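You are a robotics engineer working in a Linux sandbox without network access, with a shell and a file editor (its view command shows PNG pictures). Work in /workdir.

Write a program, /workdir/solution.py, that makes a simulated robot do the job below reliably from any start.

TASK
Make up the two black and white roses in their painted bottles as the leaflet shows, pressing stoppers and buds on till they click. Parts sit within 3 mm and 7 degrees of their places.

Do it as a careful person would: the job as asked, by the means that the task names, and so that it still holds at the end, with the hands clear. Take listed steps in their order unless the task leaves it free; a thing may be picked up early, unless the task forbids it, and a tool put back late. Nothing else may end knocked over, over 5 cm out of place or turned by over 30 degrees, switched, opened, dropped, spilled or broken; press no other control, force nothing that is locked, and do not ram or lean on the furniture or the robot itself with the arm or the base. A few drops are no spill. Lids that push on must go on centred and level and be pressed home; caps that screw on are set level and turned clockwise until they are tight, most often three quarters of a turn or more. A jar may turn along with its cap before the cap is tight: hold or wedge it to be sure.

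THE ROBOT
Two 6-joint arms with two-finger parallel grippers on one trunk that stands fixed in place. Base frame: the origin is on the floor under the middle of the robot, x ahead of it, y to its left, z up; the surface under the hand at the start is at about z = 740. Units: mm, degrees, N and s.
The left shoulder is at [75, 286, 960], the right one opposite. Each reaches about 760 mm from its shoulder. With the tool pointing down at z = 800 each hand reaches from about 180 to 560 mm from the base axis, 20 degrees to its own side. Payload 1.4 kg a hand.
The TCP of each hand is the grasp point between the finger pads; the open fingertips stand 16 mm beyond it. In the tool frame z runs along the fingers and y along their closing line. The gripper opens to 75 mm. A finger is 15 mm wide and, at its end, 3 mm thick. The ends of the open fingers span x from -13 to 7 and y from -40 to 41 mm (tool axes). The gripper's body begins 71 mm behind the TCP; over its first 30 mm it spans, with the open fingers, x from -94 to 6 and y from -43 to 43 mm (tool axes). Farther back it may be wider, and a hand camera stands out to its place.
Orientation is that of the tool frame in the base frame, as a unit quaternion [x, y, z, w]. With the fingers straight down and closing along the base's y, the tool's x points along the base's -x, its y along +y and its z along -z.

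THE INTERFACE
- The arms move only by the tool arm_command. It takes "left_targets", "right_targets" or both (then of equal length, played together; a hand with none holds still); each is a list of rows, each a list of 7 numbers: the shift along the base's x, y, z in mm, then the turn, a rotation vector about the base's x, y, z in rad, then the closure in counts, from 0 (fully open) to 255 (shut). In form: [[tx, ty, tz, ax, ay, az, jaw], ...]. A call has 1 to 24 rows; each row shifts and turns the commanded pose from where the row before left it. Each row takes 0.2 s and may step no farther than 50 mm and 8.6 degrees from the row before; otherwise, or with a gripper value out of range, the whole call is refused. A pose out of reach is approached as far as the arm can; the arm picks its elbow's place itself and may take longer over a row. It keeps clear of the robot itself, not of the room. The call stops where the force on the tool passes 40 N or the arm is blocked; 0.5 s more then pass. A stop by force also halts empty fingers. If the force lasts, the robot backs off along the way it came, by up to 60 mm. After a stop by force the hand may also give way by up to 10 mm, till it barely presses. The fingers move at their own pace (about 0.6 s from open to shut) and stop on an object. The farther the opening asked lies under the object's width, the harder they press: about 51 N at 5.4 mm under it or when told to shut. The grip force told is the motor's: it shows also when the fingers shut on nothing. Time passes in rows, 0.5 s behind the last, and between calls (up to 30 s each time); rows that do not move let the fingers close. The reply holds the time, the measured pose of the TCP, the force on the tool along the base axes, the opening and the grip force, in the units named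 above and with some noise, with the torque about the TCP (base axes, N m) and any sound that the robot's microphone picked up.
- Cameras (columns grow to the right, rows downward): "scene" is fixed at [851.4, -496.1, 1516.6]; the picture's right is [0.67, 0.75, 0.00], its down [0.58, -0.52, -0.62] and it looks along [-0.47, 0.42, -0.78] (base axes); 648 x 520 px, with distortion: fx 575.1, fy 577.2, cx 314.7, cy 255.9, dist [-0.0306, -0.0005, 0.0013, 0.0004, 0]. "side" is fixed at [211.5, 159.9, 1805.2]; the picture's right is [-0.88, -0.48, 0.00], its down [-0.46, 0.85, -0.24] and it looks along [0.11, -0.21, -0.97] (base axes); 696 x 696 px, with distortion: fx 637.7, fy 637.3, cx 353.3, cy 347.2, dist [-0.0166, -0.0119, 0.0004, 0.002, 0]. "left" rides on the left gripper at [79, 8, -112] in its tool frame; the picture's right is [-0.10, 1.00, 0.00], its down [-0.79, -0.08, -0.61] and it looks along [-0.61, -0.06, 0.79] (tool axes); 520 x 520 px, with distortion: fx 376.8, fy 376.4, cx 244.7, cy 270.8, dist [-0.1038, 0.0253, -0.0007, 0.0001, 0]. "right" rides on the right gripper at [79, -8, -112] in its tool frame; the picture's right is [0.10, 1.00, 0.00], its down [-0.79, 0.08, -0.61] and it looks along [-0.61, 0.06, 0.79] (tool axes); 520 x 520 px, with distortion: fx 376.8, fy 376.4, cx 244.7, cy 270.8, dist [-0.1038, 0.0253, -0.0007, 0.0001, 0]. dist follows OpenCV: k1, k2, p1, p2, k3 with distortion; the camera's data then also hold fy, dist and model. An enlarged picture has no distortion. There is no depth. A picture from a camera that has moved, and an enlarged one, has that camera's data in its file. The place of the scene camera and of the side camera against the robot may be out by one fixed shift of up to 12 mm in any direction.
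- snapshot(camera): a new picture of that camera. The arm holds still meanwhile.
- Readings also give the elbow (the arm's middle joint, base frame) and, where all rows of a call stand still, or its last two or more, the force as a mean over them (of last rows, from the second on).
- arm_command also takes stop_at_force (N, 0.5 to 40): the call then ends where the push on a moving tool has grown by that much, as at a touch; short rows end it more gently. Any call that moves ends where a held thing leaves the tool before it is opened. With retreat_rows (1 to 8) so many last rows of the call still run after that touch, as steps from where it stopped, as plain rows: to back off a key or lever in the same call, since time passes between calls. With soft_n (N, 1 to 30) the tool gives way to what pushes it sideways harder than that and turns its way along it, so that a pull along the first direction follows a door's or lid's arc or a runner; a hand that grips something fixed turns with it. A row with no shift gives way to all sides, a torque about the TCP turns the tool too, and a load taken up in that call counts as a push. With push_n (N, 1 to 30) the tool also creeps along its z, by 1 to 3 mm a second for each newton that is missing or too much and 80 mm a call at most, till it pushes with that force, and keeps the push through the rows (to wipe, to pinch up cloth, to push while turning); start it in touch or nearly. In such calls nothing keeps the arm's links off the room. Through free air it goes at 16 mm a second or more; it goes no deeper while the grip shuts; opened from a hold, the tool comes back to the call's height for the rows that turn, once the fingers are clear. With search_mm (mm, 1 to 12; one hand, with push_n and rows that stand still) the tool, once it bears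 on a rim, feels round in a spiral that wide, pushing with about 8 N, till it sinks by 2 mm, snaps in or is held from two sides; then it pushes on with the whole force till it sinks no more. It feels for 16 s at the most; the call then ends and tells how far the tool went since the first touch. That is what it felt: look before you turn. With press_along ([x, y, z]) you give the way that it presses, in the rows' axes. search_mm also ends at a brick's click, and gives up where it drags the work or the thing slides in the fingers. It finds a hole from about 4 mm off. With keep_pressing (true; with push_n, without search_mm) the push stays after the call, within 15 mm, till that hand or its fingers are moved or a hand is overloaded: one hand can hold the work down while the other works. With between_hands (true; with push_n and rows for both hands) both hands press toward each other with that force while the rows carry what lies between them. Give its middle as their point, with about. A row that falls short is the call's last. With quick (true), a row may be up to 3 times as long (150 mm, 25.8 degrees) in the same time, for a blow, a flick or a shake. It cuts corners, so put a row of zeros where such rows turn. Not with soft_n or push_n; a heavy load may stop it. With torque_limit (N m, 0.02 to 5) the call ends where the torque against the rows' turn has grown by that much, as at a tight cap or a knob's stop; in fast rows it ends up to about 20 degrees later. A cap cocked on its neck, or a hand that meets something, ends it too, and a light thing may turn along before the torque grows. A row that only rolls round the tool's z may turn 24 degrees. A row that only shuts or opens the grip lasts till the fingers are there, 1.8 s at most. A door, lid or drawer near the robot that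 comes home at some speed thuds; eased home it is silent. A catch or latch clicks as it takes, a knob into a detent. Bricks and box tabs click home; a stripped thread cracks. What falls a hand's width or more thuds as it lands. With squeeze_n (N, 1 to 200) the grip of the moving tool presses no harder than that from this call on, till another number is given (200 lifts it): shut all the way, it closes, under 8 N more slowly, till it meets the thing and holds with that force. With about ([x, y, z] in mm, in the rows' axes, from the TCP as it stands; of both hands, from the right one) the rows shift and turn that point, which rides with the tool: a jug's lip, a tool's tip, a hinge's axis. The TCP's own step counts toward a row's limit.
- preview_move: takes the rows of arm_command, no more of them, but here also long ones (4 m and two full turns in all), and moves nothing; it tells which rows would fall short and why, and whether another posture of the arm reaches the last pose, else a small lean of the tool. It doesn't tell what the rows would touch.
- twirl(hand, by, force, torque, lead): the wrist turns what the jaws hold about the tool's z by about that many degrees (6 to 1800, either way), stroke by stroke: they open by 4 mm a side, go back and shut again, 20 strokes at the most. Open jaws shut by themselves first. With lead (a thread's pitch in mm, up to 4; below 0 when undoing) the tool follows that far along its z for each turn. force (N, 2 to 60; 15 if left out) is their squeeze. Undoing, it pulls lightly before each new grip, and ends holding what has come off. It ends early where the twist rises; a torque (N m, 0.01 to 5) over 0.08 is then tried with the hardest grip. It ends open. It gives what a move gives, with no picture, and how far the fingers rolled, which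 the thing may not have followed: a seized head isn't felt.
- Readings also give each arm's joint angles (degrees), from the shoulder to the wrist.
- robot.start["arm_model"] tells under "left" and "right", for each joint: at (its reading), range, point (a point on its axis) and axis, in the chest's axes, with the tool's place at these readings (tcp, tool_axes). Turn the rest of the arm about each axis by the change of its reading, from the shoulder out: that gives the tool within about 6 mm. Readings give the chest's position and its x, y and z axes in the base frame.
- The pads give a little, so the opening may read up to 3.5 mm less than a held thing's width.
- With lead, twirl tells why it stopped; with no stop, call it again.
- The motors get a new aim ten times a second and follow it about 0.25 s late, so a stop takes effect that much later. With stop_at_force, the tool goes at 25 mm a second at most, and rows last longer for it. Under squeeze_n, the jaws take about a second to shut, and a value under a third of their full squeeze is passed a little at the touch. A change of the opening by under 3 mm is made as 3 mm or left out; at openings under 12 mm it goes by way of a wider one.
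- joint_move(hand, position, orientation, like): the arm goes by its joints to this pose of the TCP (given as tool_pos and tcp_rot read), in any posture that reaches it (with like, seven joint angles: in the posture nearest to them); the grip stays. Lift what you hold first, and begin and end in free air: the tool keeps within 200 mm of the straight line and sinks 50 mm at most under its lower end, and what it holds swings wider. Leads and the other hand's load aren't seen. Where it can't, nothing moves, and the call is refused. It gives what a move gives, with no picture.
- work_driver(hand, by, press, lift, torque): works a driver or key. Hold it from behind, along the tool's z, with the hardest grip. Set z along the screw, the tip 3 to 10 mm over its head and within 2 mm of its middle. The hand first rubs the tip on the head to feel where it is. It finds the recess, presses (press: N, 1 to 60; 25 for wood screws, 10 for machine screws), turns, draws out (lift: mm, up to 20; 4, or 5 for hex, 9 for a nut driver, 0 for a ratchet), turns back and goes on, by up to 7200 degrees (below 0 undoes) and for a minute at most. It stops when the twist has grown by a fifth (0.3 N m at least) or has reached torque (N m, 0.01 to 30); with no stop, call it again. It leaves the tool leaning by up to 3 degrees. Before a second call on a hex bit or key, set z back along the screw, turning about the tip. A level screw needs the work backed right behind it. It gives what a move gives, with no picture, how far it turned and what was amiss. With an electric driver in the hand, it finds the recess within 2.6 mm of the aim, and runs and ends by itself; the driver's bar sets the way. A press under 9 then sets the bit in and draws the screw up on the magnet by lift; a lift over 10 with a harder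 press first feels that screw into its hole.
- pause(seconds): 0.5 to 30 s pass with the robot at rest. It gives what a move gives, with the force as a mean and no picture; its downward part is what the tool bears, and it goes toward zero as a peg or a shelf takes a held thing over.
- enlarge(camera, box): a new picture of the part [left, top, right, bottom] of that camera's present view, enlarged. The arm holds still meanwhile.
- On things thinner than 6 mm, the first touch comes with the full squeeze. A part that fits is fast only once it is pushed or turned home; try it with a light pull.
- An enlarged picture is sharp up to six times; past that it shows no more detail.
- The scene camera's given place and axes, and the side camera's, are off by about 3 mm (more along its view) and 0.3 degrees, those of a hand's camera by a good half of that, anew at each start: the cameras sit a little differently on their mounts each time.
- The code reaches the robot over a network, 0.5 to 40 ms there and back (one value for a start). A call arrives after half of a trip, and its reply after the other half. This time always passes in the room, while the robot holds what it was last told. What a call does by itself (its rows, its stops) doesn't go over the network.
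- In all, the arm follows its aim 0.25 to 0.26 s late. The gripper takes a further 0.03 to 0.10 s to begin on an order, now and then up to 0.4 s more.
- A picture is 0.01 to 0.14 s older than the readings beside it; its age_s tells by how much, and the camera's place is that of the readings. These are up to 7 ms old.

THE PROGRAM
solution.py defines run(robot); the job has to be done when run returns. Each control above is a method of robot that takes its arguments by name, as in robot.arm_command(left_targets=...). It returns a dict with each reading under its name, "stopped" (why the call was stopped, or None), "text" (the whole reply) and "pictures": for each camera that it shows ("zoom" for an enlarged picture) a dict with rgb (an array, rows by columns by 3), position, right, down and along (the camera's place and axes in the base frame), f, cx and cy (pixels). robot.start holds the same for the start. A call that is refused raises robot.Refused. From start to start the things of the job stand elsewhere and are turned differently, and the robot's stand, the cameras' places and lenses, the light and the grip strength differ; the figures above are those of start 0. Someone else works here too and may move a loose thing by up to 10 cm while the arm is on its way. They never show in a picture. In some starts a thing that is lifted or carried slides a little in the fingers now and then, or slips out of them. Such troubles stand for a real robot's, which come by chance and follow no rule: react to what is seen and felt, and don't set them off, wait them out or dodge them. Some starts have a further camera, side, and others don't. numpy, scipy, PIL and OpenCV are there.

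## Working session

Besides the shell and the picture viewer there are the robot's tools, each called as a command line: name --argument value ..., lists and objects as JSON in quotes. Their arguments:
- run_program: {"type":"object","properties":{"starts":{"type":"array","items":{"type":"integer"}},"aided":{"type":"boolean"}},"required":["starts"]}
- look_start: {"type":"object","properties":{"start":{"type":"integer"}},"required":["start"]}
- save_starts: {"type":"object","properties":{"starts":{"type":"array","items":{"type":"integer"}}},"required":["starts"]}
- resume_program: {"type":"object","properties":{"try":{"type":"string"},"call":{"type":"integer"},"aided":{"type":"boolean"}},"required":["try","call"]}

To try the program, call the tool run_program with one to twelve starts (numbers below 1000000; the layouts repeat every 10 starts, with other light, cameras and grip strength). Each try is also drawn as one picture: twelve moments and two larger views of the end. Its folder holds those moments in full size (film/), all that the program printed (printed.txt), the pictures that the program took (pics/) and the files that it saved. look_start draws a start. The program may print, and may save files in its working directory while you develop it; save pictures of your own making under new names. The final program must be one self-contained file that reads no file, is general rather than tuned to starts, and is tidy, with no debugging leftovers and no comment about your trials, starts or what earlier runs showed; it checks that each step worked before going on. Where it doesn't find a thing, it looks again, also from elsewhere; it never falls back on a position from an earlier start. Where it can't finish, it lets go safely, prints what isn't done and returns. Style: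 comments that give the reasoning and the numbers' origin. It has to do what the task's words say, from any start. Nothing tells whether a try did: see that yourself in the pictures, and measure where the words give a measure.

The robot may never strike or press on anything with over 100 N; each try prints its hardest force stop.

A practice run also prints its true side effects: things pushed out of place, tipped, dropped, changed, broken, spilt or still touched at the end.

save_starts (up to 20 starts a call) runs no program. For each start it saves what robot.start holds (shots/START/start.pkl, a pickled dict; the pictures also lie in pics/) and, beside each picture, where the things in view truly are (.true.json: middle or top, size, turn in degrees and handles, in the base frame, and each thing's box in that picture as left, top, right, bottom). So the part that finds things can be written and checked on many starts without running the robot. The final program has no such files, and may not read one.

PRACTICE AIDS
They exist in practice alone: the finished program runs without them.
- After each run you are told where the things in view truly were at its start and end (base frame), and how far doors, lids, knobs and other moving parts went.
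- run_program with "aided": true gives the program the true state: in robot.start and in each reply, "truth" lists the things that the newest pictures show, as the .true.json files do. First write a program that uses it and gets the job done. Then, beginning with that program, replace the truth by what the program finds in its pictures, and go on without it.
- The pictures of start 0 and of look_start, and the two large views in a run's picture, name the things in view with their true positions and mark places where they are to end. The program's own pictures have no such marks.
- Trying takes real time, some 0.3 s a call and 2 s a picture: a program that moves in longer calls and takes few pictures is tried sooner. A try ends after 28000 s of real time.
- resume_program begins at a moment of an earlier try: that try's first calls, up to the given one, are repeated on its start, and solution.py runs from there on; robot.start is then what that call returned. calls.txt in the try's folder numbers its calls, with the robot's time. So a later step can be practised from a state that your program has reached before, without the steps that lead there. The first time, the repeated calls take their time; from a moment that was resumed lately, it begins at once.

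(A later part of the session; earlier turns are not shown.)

```bash
cd /workdir && cat src/i_survey.py src/j_bench.py src/k_find.py; cat tmp/tf.py tmp/dev.py
```

```text
# --------------------------------------------------------------------------------------
# The survey: pictures of the whole bench from both hands, for calibrating and for finding.
# --------------------------------------------------------------------------------------

PARKED = np.array([-25, -5, 95, 75, 90, -25.0])     # out to its own side, high over the bench
REGION = np.array([[235, -480], [770, 480]])        # where things of the job can lie
# Till it has been looked at, the bench counts as solid up to the top of the tallest part, and
# the leaflet as standing at its nearest.
UNSEEN = [box((200, 1200), (-900, 900), (0, 875)),
          Solid([(x, y, z) for x, z in ((620, 740), (770, 1010), (1100, 1010), (1100, 740)) for y in (-350, 350)])]


def survey_postures(arm, space, count):
    """Postures that between them show all of the arm's half of the bench from several sides."""
    rng = np.random.default_rng(0)
    targets = rng.uniform([280, -40, 760], [700, 420, 760], (12000, 3)) * [1, arm.side, 1]
    q, cameras = arm.vantages(targets, (240, 380), rng)
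    keep = np.flatnonzero(cameras[:, 2, 3] > 960)
    keep = keep[space.gaps(q[keep]) > 20]
    q, cameras = q[keep], cameras[keep]
    x, y = grid(np.arange(*REGION[:, 0], 40), np.arange(-60, REGION[1, 1], 40))
    cells = np.c_[x, y * arm.side, np.full(len(x), 760)]
    seen = carry(inv(cameras), cells)
    across, down = np.moveaxis(seen[..., :2] / np.maximum(seen[..., 2:], 1), -1, 0)
    clear = (down > -0.66) & (np.abs(across) < 0.6) & ((down < -0.12) | (np.abs(across) < 0.22) & (down < 0.3))
    sights = unit(cameras[:, None, :3, 3] - cells)
    worth = clear * (sights[..., 2] > 0.5) * np.minimum(330 / norm(seen), 1) ** 2
    # The base is rich in features that both hands can see, and it is where exactness counts.
    worth *= np.where(norm(cells - [425, 0, 760]) < 110, 3, 1)
    chosen, novelty = [], np.ones(len(q))
    for _ in range(count):
        best = np.argmax(worth.sum(1) * novelty)
        chosen.append(q[best])
        worth *= np.where(clear[best], 0.7 * np.minimum(0.2 + angle(sights, sights[best]) / 40, 1), 1)
        novelty = np.minimum(novelty, norm(q - q[best]) / 70)
    tour = [arm.q]
    while chosen:
        tour.append(chosen.pop(int(np.abs(np.array(chosen) - tour[-1]).max(1).argmin())))
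    return tour[1:]


def survey(arms, solids, count=19):
    views = []
    for arm, other in (arms, arms[::-1]):
        other.go(Space(other, solids, arm).path(PARKED), 0)
        space = Space(arm, solids, other)
        for q in survey_postures(arm, space, count):
            arm.go(space.path(q))
            views.append(arm.look())
    return views


# --------------------------------------------------------------------------------------
# The bench: the furniture and the parts.
# --------------------------------------------------------------------------------------

TABLE_TOP, BOARD_TOP = 740.0, 749.0
# The board and what is fixed on it, in the frame of the marble base, as measured in pictures.
BOARD = box((-143, 150), (-360, 360), (-30, 0))
PEGS = [(x, side * y) for side in (1, -1) for x, y in ((5, 160), (-86, 160), (5, 240), (-86, 240), (96, 320), (5, 320), (-86, 320))]
HOLDERS = {(PLATE, "black"): (120, 0, 3), (STEM, "black"): (100, 240, 3), (STEM, "white"): (100, -240, 3)}
BLOCKS = [box((108, 132), (-35, 35), (0, 17.7)), *(box((83, 117), (y - 17, y + 17), (0, 14.4)) for y in (240, -240))]
FITTINGS = [BOARD, *BLOCKS, *(turned([(4, 0), (4, 12)], peg, 6) for peg in PEGS)]


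class Bench:
    def __init__(self):
        self.base = Part(BASE, "white")
        self.fixed = [box((200, 1300), (-900, 900), (600, TABLE_TOP))]
        self.parts = []             # in the leaflet's order
        self.add(PLATE, "black", self.base, pose(p=[*SLOT, BASE_HEIGHT - SLOT_DEPTH]))
        bottles = [self.add(kind, colour, self.base, pose(p=[*socket, BASE_HEIGHT - SOCKET_DEPTH]))
                   for kind, colour, socket in zip((TALL_BOTTLE, SHORT_BOTTLE), ("pink", "blue"), SOCKETS)]
        stems = [self.add(STEM, colour, host, pose(p=(host.kind.length - CORK) * Z))
                 for colour, host in zip(("black", "white"), bottles)]
        height = CAP_TOP
        for kind, *colours in ((SPRIG, "green", "green"), (SLEEVE, "green", "green"), (CALYX, "green", "green"),
                               (LARGE_CUP, "white", "black"), (MEDIUM_CUP, "black", "white"),
                               (SMALL_CUP, "white", "black"), (BUD, "black", "white")):
            for colour, stem in zip(colours, stems):
                self.add(kind, colour, stem, pose(about(Z, 90), height * Z))
            height += kind.rise

    def add(self, kind, colour, host, seat):
        part = Part(kind, colour)
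        part.host, part.seat = host, seat
        self.parts.append(part)
        return part

    def standing(self, without=()):
        """All parts whose place is known and that no hand holds."""
        return [part for part in [self.base, *self.parts] if part.T is not None and part.grip is None and part not in without]

    def screens(self, without=()):
        """What may hide a part from a camera."""
        return self.standing(without) + [block.at(self.base.T) for block in BLOCKS]

    def solids(self, without=()):
        return self.fixed + [solid.at(self.base.T) for solid in FITTINGS] + \
            [solid for part in self.standing(without) for solid in part.solids()]

    def place_of(self, part):
        """The pose that a part is to have: along its host's axis, and turned as the base is."""
        host = part.host.T
        return pose(swing(self.base.T[:3, 2], host[:3, 2]) @ self.base.T[:3, :3], host[:3, 3]) @ part.seat

    def travel(self, part):
        """How far it goes from the mouth of its hole, or the tip of the stem, to its place."""
        return part.host.kind.length - part.seat[2, 3]


# --------------------------------------------------------------------------------------
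# Finding things. Every view votes with its colours on what fills each small cell of space;
# the outlines of a blob of cells tell which part it may be and how it lies; edges decide.
# --------------------------------------------------------------------------------------

CELL = 4.0
COLOURS = ("black", "white", "green", "pink", "blue", "yellow")
FOUND = 0.33        # the support that tells a part from chance edges, which reach about 0.2
LEAFLET_SLOPE, LEAFLET_WIDTH, LEAFLET_TOP = 60, 420, 1010


def views_of(views, point, radius, count):
    """The nearest views that have a ball round the point free of the robot, from differing sides."""
    ball = point + radius * np.vstack([np.eye(3), -np.eye(3)])
    shown = {}
    for view in views:
        pixels, depth = view.project(ball)
        shown[view] = (view.inside(pixels) & (depth > 50) & (sample(view.clear, pixels) > 0)).mean()
    costs = {view: norm(view.eye - point) / share ** 2 for view, share in shown.items() if share > 0.6}
    chosen = []
    while costs and len(chosen) < count:
        chosen.append(min(costs, key=costs.get))
        costs = {view: cost * (1 + np.exp(-angle(view.eye - point, chosen[-1].eye - point) / 15))
                 for view, cost in costs.items() if view is not chosen[-1]}
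    return chosen


def find_base(base, views, points):
    """Lay its outline over the features at the height of its top, then fit it either way round."""
    points = points[np.abs(points[:, 2] - BASE_TOP) < 1.5]
    x, y, yaw = grid(np.arange(300, 560, 6), np.arange(-150, 150, 6), np.arange(-40, 41, 5))
    poses = pose(about(Z, yaw), np.c_[x, y, np.full(len(x), BOARD_TOP)])
    counts = (np.abs(carry(inv(poses), points)[..., :2]) < [45, 95]).all(2).sum(1)
    best = counts >= counts.max() - 1
    middle = np.array([x[best].mean(), y[best].mean(), BOARD_TOP])
    tries = [Body(BASE.shape, pose(about(Z, yaw[best].mean() + half), middle)) for half in (0, 180)]
    for body in tries:
        fit([body], views_of(views, body.middle, 45, 7), [loose([10, 10, 1], 0.2, 4)], reach=14, starts=60, rounds=5)
    body = max(tries, key=lambda body: body.support)
    note("base", at=body.T[:3, 3], support=[body.support for body in tries])
    if body.support < FOUND:
        raise Trouble("the marble base is not in sight")
    base.T = body.T


def find_leaflet(points):
    """A wedge that holds the leaflet's stand, from the features printed on it."""
    points = points[(points[:, 0] > 560) & (np.abs(points[:, 1]) < 450) & (points[:, 2] > TABLE_TOP + 3)]
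    on, normal = flat_patch(points, LEAFLET_SLOPE, 1.5, 8) if len(points) > 12 else (None, None)
    if normal is None:
        return UNSEEN[1]
    middle, along = points[on].mean(0), unit(np.cross(Z, normal))
    up = np.cross(normal, along)
    low, high = np.sort((points[on] - middle) @ along)[[0, -1]]
    ends = min(low - 8, high + 8 - LEAFLET_WIDTH), max(high + 8, low - 8 + LEAFLET_WIDTH)
    foot, top = ((z - middle[2]) / up[2] * up for z in (TABLE_TOP, LEAFLET_TOP))
    note("leaflet", n=on.sum(), foot=middle + foot, span=[low, high], normal=normal * 100)
    return Solid([middle + end * along + corner for end in ends for corner in (foot, top, top - (top - foot)[2] * Z)])


def blobs(views, known):
    """The colour and the cells of each lump on the bench. known: colours and solids of things
    that are accounted for; where a view shows their colour in their place, it casts no vote."""
    axes = [np.arange(*ends, CELL) for ends in (*REGION.T, (TABLE_TOP + 4, TABLE_TOP + 54))]
    cells = np.stack(grid(*axes), 1).astype(np.float32)
    kinds = len(COLOURS)
    votes = np.zeros((len(cells), 2 * kinds + 2), np.uint8)      # for each colour, void for each, other, unseen
    for view in views:
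        code = np.full(view.clear.shape, 2 * kinds, np.uint8)
        for n, colour in enumerate(COLOURS):
            explained = view.cover([solid for own, solid in known if own == colour])
            code[view.mask(colour)] = n + kinds * cv2.dilate(explained, np.ones((5, 5), np.uint8))[view.mask(colour)]
        code[view.clear == 0] = 2 * kinds + 1
        pixels, depth = view.project(cells)
        shown = np.flatnonzero(view.inside(pixels) & (depth > 50) & (depth < 750))
        column, row = pixels[shown].round().astype(int).T
        votes[shown, code[row, column]] += 1
    total, out = votes[:, :-1].sum(1), []
    for n, colour in enumerate(COLOURS):
        filled = np.flatnonzero((votes[:, n] >= 3) & (votes[:, n] > 0.62 * (total - votes[:, n + kinds])))
        filled = filled[clearance([solid for _, solid in known], cells[filled, None], 0.0, 5.0) > 2]
        block = np.zeros([len(axis) for axis in axes], bool)
        block.flat[filled] = True
        labels = ndimage.label(block, np.ones((3, 3, 3)))[0].ravel()[filled]
        out += [(colour, cells[filled[labels == k]].astype(float)) for k in np.flatnonzero(np.bincount(labels) >= 6)]
    return out


def touching_planes(views, colour, cells, reach):
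    """Planes through the cameras that touch the blob's outline in their pictures, as outward
    normals and offsets from the origin."""
    middle, planes = cells.mean(0), []
    ways = ring(1, 0, 12)[:, :2]
    for view in views_of(views, middle, 12, 8):
        pixels, depth = view.project(cells)
        core = np.zeros(view.clear.shape, np.uint8)
        cv2.fillConvexPoly(core, cv2.convexHull(pixels.round().astype(np.int32)), 1)
        near = cv2.distanceTransform(1 - core, cv2.DIST_L2, 3) < reach * view.f / depth.mean()
        mask = cv2.morphologyEx((view.mask(colour) & near).astype(np.uint8) * view.clear, cv2.MORPH_OPEN, np.ones((3, 3)))
        labels = cv2.connectedComponents(mask)[1]
        shown = np.argwhere(np.isin(labels, labels[(core & mask) > 0]))[:, ::-1]
        if len(shown) < 12:
            continue
        tips = shown[(shown @ ways.T).argmax(0)]
        normals = unit(np.cross(view.rays(tips + ways @ [[0, 1], [-1, 0]] + 0.5 * ways), view.rays(tips + 0.5 * ways)))
        # Where the robot or the picture's border cuts the outline off, it is not the thing's own.
        whole = view.inside(tips + 2 * ways) & (sample(view.clear, tips + 2 * ways) > 0)
        planes.append(np.c_[normals, normals @ view.eye][whole])
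    return np.vstack(planes + [np.zeros((0, 4))])


def poses_between(kind, planes, middle, rng, count=3):
    """A few differing poses in which a part touches the planes best, each with its misfit."""
    normals, offsets = planes[:, :3], planes[:, 3] - planes[:, :3] @ middle
    rim = kind.rim - kind.shape.middle

    def misfits(R):
        gaps = offsets - ((normals @ R).astype(np.float32) @ rim.T.astype(np.float32)).max(2)
        shift = np.zeros((len(R), 3))
        for width in (20, 5, 2.5, 1.5):
            weight = 1 / (1 + ((gaps - shift @ normals.T) / width) ** 2)
            H = (weight @ (normals[:, :, None] * normals[:, None]).reshape(-1, 9)).reshape(-1, 3, 3) + 1e-3 * np.eye(3)
            shift = np.linalg.solve(H, ((weight * gaps) @ normals)[..., None])[..., 0]
        return np.log1p(((gaps - shift @ normals.T) / 1.5) ** 2).mean(1), shift

    R = np.concatenate([about(Z, np.arange(0, 360, 6)), Rotation.random(700, random_state=0).as_matrix()])
    costs, out = misfits(R)[0], []
    for _ in range(count):
        best = R[costs.argmin()]
        costs[kind.apart(R, best) < 35] = np.inf
        for width in (10, 4):
            tries = turn(rng.normal(size=(60, 3)) * width * (np.arange(60) > 0)[:, None]) @ best
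            cost, shift = misfits(tries)
            best = tries[cost.argmin()]
        out.append((cost.min(), pose(best, middle + shift[cost.argmin()] - best @ kind.shape.middle)))
    return out


def fit_part(part, views, others, shift=2.0, tilt=6.0):
    """Fit one part from about its pose. Petals and facets are tried at several turns."""
    period = part.kind.period if part.kind.period < 180 else 0
    tries = [Body(part.shape, part.T @ pose(about(Z, spin)), part.tint) for spin in np.arange(0, period or 1, 20)]
    for body in tries:
        fit([body], views, [loose(shift, tilt, 10, body.T)], others, reach=2 * shift + 1, starts=12)
    best = max(tries, key=lambda body: body.support)
    part.T, part.support, part.supports, part.seen = best.T, best.support, best.supports, best.seen


def find_parts(bench, views, wanted):
    """Look for the wanted parts in the views; those not found are left without a pose."""
    rng = np.random.default_rng(0)
    for part in wanted:
        part.T = None
    for part in wanted:
        if (part.kind, part.colour) in HOLDERS:
            part.T = bench.base.T @ pose(p=HOLDERS[part.kind, part.colour])
            fit_part(part, views_of(views, part.middle, 20, 6), bench.screens([part]), 1.5, 1.5)
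            note("in holder", part, support=part.support)
            part.T = part.T if part.support > FOUND else None
    known = [("white", bench.leaflet)] + [(part.colour, solid) for part in bench.standing() for solid in part.solids()]
    lumps, guesses = blobs(views, known), []
    for n, (colour, cells) in enumerate(lumps):
        kinds = {part.kind for part in wanted if part.T is None and part.colour == colour}
        if not kinds or np.ptp(cells, axis=0).max() > 170:
            continue
        planes = touching_planes(views, colour, cells, 85 if colour in ("pink", "blue") else 14)
        if len(planes) < 18:
            continue
        options = sorted(((cost, kind, T) for kind in kinds for cost, T in poses_between(kind, planes, cells.mean(0), rng)),
                         key=lambda option: option[0])
        for cost, kind, T in options[:4]:
            if cost < min(options[0][0] + 0.35, 1.9):
                guess = Part(kind, colour, T)
                fit_part(guess, views_of(views, guess.middle, 0.7 * kind.shape.radius, 6), bench.screens())
                guesses.append((guess.support - 0.1 * cost, n, guess))
        note("lump", colour=colour, at=cells.mean(0), cells=len(cells), best=str([(o[1].name, round(o[0], 2)) for o in options[:2]]), fits=str([(g.kind.name, round(g.support, 2)) for _, k, g in guesses if k == n]))
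    taken = set()
    for _, n, guess in sorted(guesses, key=lambda guess: -guess[0]):
        free = [part for part in wanted if part.T is None and (part.kind, part.colour) == (guess.kind, guess.colour)]
        if free and n not in taken and guess.support > FOUND:
            free[0].T, free[0].support = guess.T, guess.support
            taken.add(n)
    # Of two like parts, the one that lies farther left goes on the left rose.
    for one, two in itertools.combinations([part for part in wanted if part.T is not None], 2):
        if str(one) == str(two) and one.middle[1] < two.middle[1]:
            one.T, two.T = two.T, one.T
    return [cells for n, (_, cells) in enumerate(lumps) if n not in taken]
from dev import *
verbose=len(sys.argv)==2
if not verbose:
    _n=note
    def note(tag,*a,**k):
        if tag in('slip','leaflet'): _n(tag,*a,**k)
NM={'bottle':'bud bottle','leaf sprig':'leaf sprig','sleeve':'stem sleeve','calyx':'calyx','large cup':'large petal cup','medium cup':'medium petal cup','small cup':'small petal cup','name plate':'name plate','stopper stem':'stopper stem','bud':'rose bud'}
for n in sys.argv[1:]:
    d,V,P,T=load(n);t=time.time()
    for v in V: v.doubt=.4
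    b=Bench();find_base(b.base,V,P);b.leaflet=find_leaflet(P);rest=find_parts(b,V,b.parts)
    pl=[t for t in T if t['name']=='name plate'][0]['centre'];W=pose(p=[pl[0]-120,pl[1],749])@inv(b.base.T)
    out=[]
    for p in b.parts:
        if p.T is None: out.append('MISSING '+str(p));continue
        c=carry(W,p.middle);m=[t for t in T if t['name']==NM[p.kind.name] and norm(c-t['centre'])<25];tilt=angle(p.T[:3,2],Z)
        if m and norm(c-m[0]['centre'])<3 and abs(tilt-m[0]['tilt'])<6 and p.support>.45: continue
        if p.kind is STEM and p.support>.45: continue
        out.append('%s s%.2f tilt%d '%(p,p.support,tilt)+('err%s truetilt%d'%((c-m[0]['centre']).round(1),m[0]['tilt']) if m else 'at%s'%c.round()))
    print(n,'%.0fs'%(time.time()-t),'base',b.base.T[:3,3]-[pl[0]-120,pl[1],749],'rest',len(rest),'|','; '.join(out))
    pickle.dump([p.T for p in [b.base]+b.parts],open(f'found{n}.pkl','wb'))
import os,sys,glob;os.environ['OPENBLAS_NUM_THREADS']='1'
exec(compile(open('/workdir/solution.py').read(),'/workdir/solution.py','exec'))
np.set_printoptions(precision=2,suppress=True,linewidth=200)
def last(s='*',n=0): return sorted(glob.glob(f'/workdir/runs/*_start{s}'))[-1-n]
class Fake:
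    def __init__(s,start): s.start=start
class FA:
    def __init__(s,name): s.name=name;s.q=s.slack=None;s.balance=np.ones(3)
    def solids(s): return []
def mkview(d,arms):
    v=View(dict(rgb=d['rgb'],f=d['K'][0,0],fy=d['K'][1,1],cx=d['K'][0,2],cy=d['K'][1,2]),d['T'],arms[d['arm']])
    v.q=d['q'];v.slack=d['slack'];v.screens=[Solid(c) for c in d['screens']]
    return v
def sheet(ims,fn='a.png',cols=3):
    ims=list(ims)
    while len(ims)%cols: ims.append(ims[0]*0)
    cv2.imwrite('/workdir/tmp/'+fn,np.vstack([np.hstack(ims[i:i+cols]) for i in range(0,len(ims),cols)])[...,::-1])
def load(n,run='021'):
    d=pickle.load(open(glob.glob(f'/workdir/runs/{run}_start{n}/survey.pkl')[0],'rb'))
    arms={n:FA(n) for n in('left','right')};views=[mkview(v,arms) for v in d['views']];T=[];balance_colours(arms.values(),views)
    for t in d.get('truth',[]):
        if not any(u['name']==t['name'] and norm(np.array(u['centre'])-t['centre'])<8 for u in T): T.append(t)
    return d,views,d['P'],T
```

```bash
cd /workdir && cat src/m_work.py; cat tmp/spy.py tmp/e9.py; cat build.sh
```

```text
# --------------------------------------------------------------------------------------
# The work: looking, taking a part and putting it in its place.
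# --------------------------------------------------------------------------------------

HOVER = 14.0        # mm over its hole or the stem's tip at which a part is first looked at
POISE = 2.5         # and at which it is finally lined up
LET_GO = 6.0        # mm by which the fingers open to let go


class Plan:
    """How one arm takes a part and sets it down: tool poses, the opening to come with, and how
    far above its place the part must be let go for the fingers to stay clear."""

    def __init__(self, arm, grasp, opening, back, place, drop):
        self.arm, self.grasp, self.opening, self.back, self.place, self.drop = arm, grasp, opening, back, place, drop


def backed(T, distance):
    return shifted(T, -distance * T[..., :3, 2])


class Job:
    def __init__(self, robot):
        self.arms = [Arm(robot, "left"), Arm(robot, "right")]
        self.bench = Bench()
        self.rng = np.random.default_rng(0)

    def other(self, arm):
        return self.arms[arm is self.arms[0]]

    def space(self, arm, without=(), others_way=()):
        other, solids = self.other(arm), self.bench.solids(without)
        if other.held:
            solids += [hull.at(other.tool @ other.held.grip) for hull in other.held.kind.hulls]
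        load = carry(arm.held.grip, arm.held.kind.skin) if arm.held else None
        return Space(arm, solids, other, load=load, others_way=others_way)

    def move(self, arm, q, rest=4):
        for margin in (14, 25, 25):
            if arm.go(self.space(arm).path(q, margin), rest):
                return
        raise Trouble("the %s arm is stopped on its way" % arm.name)

    def park(self, arm):
        if np.abs(arm.q - PARKED).max() > 4:
            self.move(arm, PARKED, 0)

    def look(self, arm, point=None, width=None):
        view = arm.look(point, width)
        view.screens += self.other(arm).solids()
        return view

    def watch(self, arm, points, rate, ignore=(), others_way=()):
        """Take a hand to where its camera sees the points. rate gives a cost to each direction
        from which it might look."""
        middle, other = points.mean(0), self.other(arm)
        q, cameras = arm.vantages(np.tile(middle, (8000, 1)), (180, 380), self.rng)
        space = self.space(arm, others_way=others_way)
        valid = space.within_limits(q)
        q, eyes = q[valid], cameras[valid, :3, 3]
        costs = rate(unit(eyes - middle)) + 0.07 * norm(eyes - middle) + 0.04 * np.abs(q - arm.q).max(1)
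        order = np.argsort(costs)[:1200]
        order = order[space.gaps(q[order]) > 16][:40]
        screens = self.bench.solids(ignore) + other.solids()
        centres, radii = Space(other, []).spheres(other.q)
        for i in order:
            hidden = np.any([solid.hides(eyes[i], points, 1.0) for solid in screens if solid.distance(middle) > 1], 0)
            offsets = centres[radii > 13] - eyes[i]
            in_line = norm(np.cross(offsets, unit(middle - eyes[i]))) < radii[radii > 13]
            costs[i] += 80 * hidden.mean() + 80 * (in_line & (norm(offsets) < norm(middle - eyes[i]))).any()
        for i in sorted(order, key=costs.__getitem__)[:4]:
            try:
                return self.move(arm, q[i])
            except Trouble:
                continue
        raise Trouble("the %s hand finds no place to look from" % arm.name)

    # ---- choosing a grip ----

    def plan(self, part):
        """The best of many random grips that let one arm both take the part and set it down."""
        kind, count = part.kind, 5000
        grasps, costs = kind.grasps(self.rng, count)
        spins = self.rng.choice([0, 180], count) if kind.period == 180 else self.rng.uniform(0, 360, count)
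        places = self.bench.place_of(part) @ pose(about(Z, spins)) @ grasps
        picks, travel = part.T @ grasps, self.bench.travel(part)
        heights = np.r_[0.5:12:2, np.linspace(13, max(travel, 13) + HOVER, 2 + int(travel / 12))]
        solids = self.bench.solids([part])
        floors = [solid for solid in solids if solid.high[2] < BOARD_TOP + 3]
        things = [solid for solid in solids if solid not in floors]
        options = []
        for arm in self.arms:
            def gaps(poses, solids, gap):
                q = arm.errors.joints(poses)
                return Space(arm, solids, gap=gap).gaps(q.reshape(-1, 6), 12.0).reshape(q.shape[:-1])

            ends = arm.errors.joints(np.stack([picks, places, shifted(places, (travel + HOVER) * Z)]))
            valid = np.flatnonzero(Space(arm, []).within_limits(ends).all(0))
            # Room at the joints' ends is wanted for corrections, and a bent elbow moves more finely.
            room = np.minimum(ends - np.maximum(arm.limits[:, 0], [-180, -40, 45, -180, 0, -180]),
                              arm.limits[:, 1] - ends).min(2)
            cost = 0.4 * costs + (np.maximum(18 - room, 0) * [[0.7], [1.5], [1.5]]).sum(0) + 0.1 * angle(picks[:, :3, 2], -Z)
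            for spare, tested in ((16, 150), (9, 600)):
                rows = valid[np.argsort(cost[valid])][:tested]
                opening = min(kind.width + spare, OPEN)
                hand = hand_spheres(kind.width + 0.1, arm.side)
                rows = rows[clearance(kind.hulls[1:], carry(grasps[rows], hand[:, :3]), hand[:, 3]) > 1]
                hand = hand_spheres(opening, arm.side)
                rows = rows[clearance(kind.hulls[:1], carry(grasps[rows], hand[:, :3]), hand[:, 3]) > 2]
                rows = rows[gaps(picks[rows], floors, opening) > 1.5]
                way_in = np.stack([backed(picks[rows], d) for d in (0, 8, 20, 45)] + [shifted(picks[rows], 35 * Z)])
                taking = gaps(way_in, things, opening).min(0)
                rows, taking = rows[taking > 1], taking[taking > 1]
                clear = gaps(shifted(places[rows], heights[:, None, None] * Z), solids, kind.width + LET_GO) > 1
                lowest = np.argmax(np.logical_and.accumulate(clear[::-1])[::-1], 0)
                drops = heights[lowest]
                released = shifted(places[rows], drops[:, None] * Z)
                leaving = gaps(np.stack([backed(released, d) for d in (8, 20, 45)]), solids, kind.width + LET_GO).min(0)
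                good = clear[-1] & (drops < min(travel - 5, 12)) & (leaving > 0.5)
                totals = cost[rows] + 40 / taking + 1.2 * drops + (16 - spare)
                options += [(total, arm, row, opening, drop) for total, row, drop in zip(totals[good], rows[good], drops[good])]
                if good.sum() > 10:
                    break
        for _, arm, row, opening, drop in sorted(options, key=lambda option: option[0]):
            backs = np.array([45, 60, 80, 100, 125])
            way = arm.errors.joints(backed(picks[row], backs[:, None]))
            free = Space(arm, self.bench.solids(), gap=opening).gaps(way)
            if (free > 10).any() and free[:np.argmax(free > 10) + 1].min() > 1:
                return Plan(arm, grasps[row], opening, backs[np.argmax(free > 10)], places[row], drop)
        raise Trouble("no grip reaches the %s" % part)

    # ---- taking ----

    def take(self, part, plan):
        arm, kind = plan.arm, part.kind
        self.park(self.other(arm))
        arm.jaw = int(round(255 * (1 - plan.opening / OPEN)))
        self.move(arm, arm.errors.joints(backed(part.T @ plan.grasp, plan.back)))
        before = part.T
        view = self.look(arm, part.middle, 2 * kind.shape.radius + 25)
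        fit([part], [view], [loose([2, 2, 0.7], 2, 4)], self.bench.standing([part]), reach=5)
        note("pre-grasp", part, view, support=part.support, moved=step_to(before, part.T))
        grasp = part.T @ plan.grasp
        arm.glide(backed(grasp, 2), 2)
        arm.settle(grasp, 10 * Z, 1.2, tries=10)
        note("at grasp", miss=step_to(arm.tool, grasp))
        arm.set_gap(0, 8, squeeze_n=kind.squeeze)
        note("shut", gap=arm.gap, grip=arm.grip)
        if not kind.width - 5 < arm.gap < kind.width + 3:
            raise Trouble("the fingers did not close on the %s" % part)
        arm.held, part.grip = part, inv(arm.tool) @ part.T
        part.grip[1, 3] -= carry(part.grip, np.mean(kind.heights) * Z)[1]       # the fingers centre it
        arm.glide(shifted(arm.tool, 35 * Z), 0)
        note("lifted", gap=arm.gap, grip=arm.grip)

    # ---- putting in place ----

    def mouth_pose(self, part):
        """The pose nearest to its present one in which the part's foot is just at its hole's mouth."""
        place = self.bench.place_of(part)
        R = swing(part.T[:3, 2], place[:3, 2]) @ part.T[:3, :3]
        if part.kind.period == 180:
            R = place[:3, :3] @ about(Z, 0 if R[:, 0] @ place[:3, 0] > 0 else 180)
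        return pose(R, carry(place, self.bench.travel(part) * Z))

    def measure(self, arm, part, first):
        """Find a held part and its host against each other, in both hands' pictures."""
        part.T, host = arm.tool @ part.grip, part.host
        mouth = self.mouth_pose(part)[:3, 3]
        top = carry(part.T, min(part.kind.length, 45) * Z)
        width = max(norm(top - mouth) + 22, np.ptp(part.shape.vertices[:, :2]) + 16)
        views = [self.look(looker, (top + mouth) / 2 - 5 * Z, width) for looker in (arm, self.other(arm))]
        # Between flat pads a part can slide, and swing about the closing line, more than anything else.
        axes = block_diag(*[arm.tool[:3, :3]] * 2)
        sizes = np.array([2.5, 1, 2.5, 3, 6, 3]) if first else np.array([0.8, 0.5, 0.8, 0.8, 1.5, 0.8])
        spreads = [axes @ np.diag(sizes ** 2) @ axes.T,
                   loose(1.0, 0.15, 0.3) if host.kind is BASE else loose([1.5, 1.5, 1], 0.8, 0.01)]
        before = part.T, host.T
        fit([part, host], views, spreads, self.bench.standing([host]), reach=6 if first else 3, starts=30)
        part.grip = inv(arm.tool) @ part.T
        note("measure", part, *views, support=[part.support, host.support], seen=[part.seen, host.seen],
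             moved=step_to(before[0], part.T), host=step_to(before[1], host.T), off=step_to(self.mouth_pose(part), part.T))

    def bring(self, arm, part, plan):
        """Carry the part over its place, with the other hand looking on from the side."""
        travel = self.bench.travel(part)
        self.move(arm, arm.errors.joints(shifted(plan.place, (travel + HOVER) * Z)))
        part.T = arm.tool @ part.grip
        mouth = self.mouth_pose(part)[:3, 3]
        own = unit((carry(arm.tool @ arm.errors.mount, 0 * Z) - mouth) * [1, 1, 0])
        slope = 35 if part.host.kind is BASE else 15

        def rate(ways):
            return 60 * (unit(ways * [1, 1, 0]) @ own) ** 2 + 0.4 * np.abs(90 - angle(ways, Z) - slope)

        points = mouth + np.outer([1.5, 8, HOVER, HOVER + 6], Z)
        way_down = arm.line_to(plan.place, spacing=35)
        self.watch(self.other(arm), points, rate, [part.host], way_down)

    def enter(self, arm, part):
        """Line the part up just over the mouth and dip it in."""
        within, turned_within = (0.25, (1, 1, 0.4)) if part.kind is PLATE else (0.6, (1.3, 1.3, 2.5))
        for attempt in range(6):
            self.measure(arm, part, attempt == 0)
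            mouth = self.mouth_pose(part)
            # The shoulder joint alone makes the dip, for then no other joint can stick or jump.
            down = arm.errors.chain.jacobian(arm.q + arm.errors.bend(arm.q, 0), mouth[:3, 3])[:3, 1]
            miss = step_to(mouth, part.T)
            if miss[2] < POISE + 1.5 and norm(miss[:3] - down * miss[2] / down[2]) < 1.5 * within \
                    and (np.abs(miss[3:]) < 1.5 * np.array(turned_within)).all():
                break
            goal = shifted(mouth, POISE * down / down[2]) @ inv(part.grip)
            if norm(step_to(arm.tool, goal)[:3]) > 4:
                arm.glide(shifted(goal, 1.5 * Z), 1)
            ok = arm.settle(goal, part.grip[:3, 3], (within, within, 1.0), turned_within, down)
            arm.play([], 2)
            note("settled", ok=ok, miss=step_to(arm.tool @ part.grip, goal @ part.grip))
        else:
            raise Trouble("the %s would not line up" % part)
        dip = np.eye(6)[1] * (miss[2] + 4) / -down[2]
        arm.play([arm.centred() + share * dip + np.eye(6)[1] * arm.lags(arm.q).mean(0) for share in (0, 0.35, 0.7, 1)], 3)
        note("dipped", force=arm.force, off=step_to(mouth, arm.tool @ part.grip))
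        self.measure(arm, part, False)
        depth = -step_to(self.mouth_pose(part), part.T)[2]
        return depth > 1.5

    def let_go(self, arm):
        part = arm.held
        arm.set_gap(arm.gap + LET_GO + 1, 4)
        part.T, part.grip, arm.held = arm.tool @ part.grip, None, None

    def install(self, part):
        plan = self.plan(part)
        arm = plan.arm
        note("plan", arm=arm.name, pitch=np.degrees(np.arcsin(plan.grasp[2, 0])), opening=plan.opening, back=plan.back, drop=plan.drop,
             q=arm.errors.joints(plan.place))
        self.take(part, plan)
        self.bring(arm, part, plan)
        for _ in range(3):
            if self.enter(arm, part):
                break
            arm.glide(shifted(arm.tool, 6 * Z))
        else:
            raise Trouble("the %s would not go in" % part)
        seat = shifted(self.mouth_pose(part), -self.bench.travel(part) * part.host.T[:3, 2])
        arm.glide(shifted(seat, plan.drop * Z) @ inv(part.grip), spacing=5)
        note("down", force=arm.force, off=step_to(seat, arm.tool @ part.grip), click=arm.clicked)
        if part.kind in (STEM,):
            self.press(arm)
        self.let_go(arm)
        arm.glide(backed(arm.tool, 45), 3)
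        part.T, part.done = seat, True
        views = [self.look(looker, part.middle, 2 * part.shape.radius + 30) for looker in self.arms]
        fit([part, part.host], views, [loose([1, 1, 3], 2, 3), loose(1, 0.5, 0.3)], self.bench.standing([part, part.host]), reach=5)
        note("placed", part, *views, support=[part.support, part.host.support], off=step_to(self.bench.place_of(part), part.T))

    def press(self, arm):
        start = arm.tool
        for depth in range(4, 44, 4):
            ok = arm.play([arm.errors.joints(shifted(start, -depth * Z))], 1)
            note("press", depth=depth, force=arm.force, moved=step_to(start, arm.tool), click=arm.clicked, ok=ok)
            if arm.clicked or not ok:
                break
        arm.play([arm.centred()], 2)


import pickle,time
class Spy:
    def __init__(s,robot):
        s.r=robot;s.start=robot.start;s.Refused=robot.Refused;s.calls=0;s.truth={};s.log=[];s.clock=0
        s.note(robot.start)
    def note(s,rep):
        for t in rep.get('truth') or []: s.truth[(t['name'],tuple(t.get('centre',())))]=t
        s.latest=rep.get('truth') or getattr(s,'latest',[]);s.clock=rep.get('clock',s.clock)
    def __getattr__(s,n):
        f=getattr(s.r,n)
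        def g(**k):
            rep=f(**k);s.calls+=1;s.note(rep);s.log.append((n,k,{a:b for a,b in rep.items() if a!='pictures'}));return rep
        return g
def vd(v): return dict(rgb=v.rgb,K=v.K,T=v.T,arm=v.arm.name,q=v.q,slack=v.slack,screens=[s.corners for s in v.screens])
def dump(arms,views,name,**kw):
    pickle.dump(dict(start={k:v for k,v in arms[0].robot.start.items()},views=[vd(v) for v in views],**kw),open(name,'wb'))
import io,os,sys,traceback,copy
NOTES=[];SPY=[None];SHOTS=[0]
def overlay(view,bodies,others):
    im=(255*(view.rgb/255.)**.7).astype(np.uint8).copy()
    for b,c in zip(bodies,((255,0,0),(0,255,255))):
        if b is None or b.T is None: continue
        P,_=b.outline(view,[o for o in others if o is not b and o.T is not None],260)
        for x,y in view.project(P+getattr(view,'slips',{}).get(id(b.shape),0))[0]: cv2.circle(im,(int(x*16),int(y*16)),10,c,-1,16,4)
    return im
SLIPS={}
def note(tag,*things,**kw):
    if tag=='slip':
        things[1].__dict__.setdefault('slips',{})[id(things[0].shape)]=things[2];return
    t=time.process_time()
    views=[v for v in things if isinstance(v,View)];parts=[p for p in things if isinstance(p,Part)]
    s=SPY[0];line='%4d %6.1f %s %s '%(s.calls if s else 0,s.clock if s else 0,tag,' '.join(map(str,parts)))
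    for k,v in kw.items():
        line+='%s=%s '%(k,v if isinstance(v,(str,bool,np.bool_)) or v is None else str(np.round(np.asarray(v,float),2 if k in('support','seen') else 1).tolist()).replace(' ',''))
    if views and s:
        os.makedirs('ov',exist_ok=True);SHOTS[0]+=1;line+='#%d'%SHOTS[0]
        b=[parts[0],parts[0].host] if parts else []
        ims=[cv2.resize(overlay(v,b,b),(520,520)) for v in views]
        cv2.imwrite('ov/%03d.jpg'%SHOTS[0],np.hstack(ims)[...,::-1])
        job=JOB[0]
        pickle.dump(dict(tag=tag,views=[vd(v) for v in views],part=job.bench.parts.index(parts[0]) if parts and parts[0] in job.bench.parts else None,
            T=[p.T for p in [job.bench.base]+job.bench.parts],tools=[a.tool for a in job.arms]),open('ov/%03d.pkl'%SHOTS[0],'wb'))
    if s: open('log.txt','a').write(line+'\n')
    else: print(line)
JOB=[None]
class Pk(pickle.Pickler):
    def persistent_id(s,o):
        if isinstance(o,Spy) or type(o).__name__=="Fake": return 'robot'
        if isinstance(o,type) and globals().get(o.__name__) is o: return 'G'+o.__name__
        if isinstance(o,(Kind,Shape)):
            for n,v in globals().items():
                if v is o: return 'G'+n
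                if isinstance(v,Kind) and v.shape is o: return 'S'+n
        if isinstance(o,View): return 'none'
class Up(pickle.Unpickler):
    def persistent_load(s,p): return SPY[0] if p=='robot' else None if p=='none' else globals()[p[1:]] if p[0]=='G' else globals()[p[1:]].shape
def checkpoint(job):
    os.makedirs('ck',exist_ok=True);Pk(open('ck/%d.pkl'%SPY[0].calls,'wb')).dump((job,SPY[0].calls));note('CHECKPOINT')
def restore(path):
    job,calls=Up(open(path,'rb')).load();JOB[0]=job
    if SPY[0]: SPY[0].calls=calls
    return job
RESUME='/workdir/runs/017_start26/ck/81.pkl'
GUESS={'pink bottle':[(518,114,806,0)],'blue bottle':[(566,-122,796,0)],'green leaf sprig':[(573,282,763,-83),(392,-133,763,-2)],'green sleeve':[(473,184,763,0),(364,-334,763,0)],
 'lime calyx':[(370,119,754,60),(404,-281,754,30)],'white large cup':[(440,-195,762,143)],'black large cup':[(295,219,762,73)],'black medium cup':[(460,238,762,-129)],'white medium cup':[(643,-270,753,-178)],
 'white small cup':[(501,-407,752,24)],'black small cup':[(273,85,753,143)],'black name plate':[(545,-5,772,0)],'black stopper stem':[(525,235,809,0)],'white stopper stem':[(525,-245,809,0)],'black bud':[(483,329,757,0)],'white bud':[(292,-140,757,0)]}
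def cheat(job,views,P):
    b=job.bench;b.base.T=pose(p=[425,-5,749])
    for v in views: v.doubt=.4
    near=lambda p,n:sorted([v for v in views if v.inside(v.project(p)[0],25) and sample(v.open_mask(),v.project(p[None])[0])[0]],key=lambda v:norm(v.eye-p))[:n]
    fit([b.base],near(b.base.middle,6),[loose([10,10,1],.2,2)],reach=14,starts=60,rounds=5)
    note('base',T=b.base.T[:3,3],support=b.base.support)
    W=b.base.T@inv(pose(p=[425,-5,749]))
    b.fixed+=[box((200,1200),(-900,-440),(0,800)),box((500,700),(360,900),(0,785)),Solid([(x,y,z) for x,z in((660,740),(810,1010),(1100,1010),(1100,740)) for y in(-250,250)])]
    G={k:list(v) for k,v in GUESS.items()}
    for p in b.parts:
        *c,yaw=G[str(p)].pop(0);c=carry(W,c);best=[]
        Rs=[about(Z,a)@about(Y,90) for a in range(0,360,30)] if p.kind is BUD else [about(Z,yaw+a) for a in (range(0,p.kind.period,15) if 'cup' in str(p) else (0,90) if p.kind is SPRIG else (0,18) if p.kind is CALYX else (0,))]
        for R in Rs:
            p.T=pose(R,c-R@p.shape.middle);fit([p],near(c,4),[loose([3,3,1],8 if p.kind is BUD else .5,6)],reach=6);best.append((p.support,p.T))
        s,p.T=max(best,key=lambda t:t[0]);note('found',p,*near(c,2),support=s,off=p.middle-c)
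def run(robot):
    robot=SPY[0]=Spy(robot)
    try:
        if RESUME: job=restore(RESUME)
        else:
            job=JOB[0]=Job(robot);views=survey(job.arms,UNSEEN);P=adjust(job.arms,views,feature_tracks(views))
            dump(job.arms,views,'survey.pkl',errs=[a.errors.values for a in job.arms],P=P)
            cheat(job,views,P);job.park(job.arms[1])
        for p in job.bench.parts:
            if not p.done:
                checkpoint(job);job.install(p)
    except Exception as e:
        print(type(e).__name__,e,[f.name+str(f.lineno) for f in traceback.extract_tb(e.__traceback__)]);checkpoint(job)
        tb=e.__traceback__
        while tb.tb_next: tb=tb.tb_next
        open('locals.txt','w').write('\n'.join('%s=%s'%(k,str(v)[:300]) for k,v in tb.tb_frame.f_locals.items()))
    pickle.dump(robot.log,open('calls.pkl','wb'))
#!/bin/bash
# usage: build.sh [experiment file]  -> solution.py ; always also writes tmp/lib.py for offline work
cd /workdir
cat src/[a-p]_*.py > tmp/lib.py
if [ -n "$1" ]; then cat tmp/lib.py "$@" > solution.py; else cp tmp/lib.py solution.py; fi
python3 -m py_compile solution.py
```

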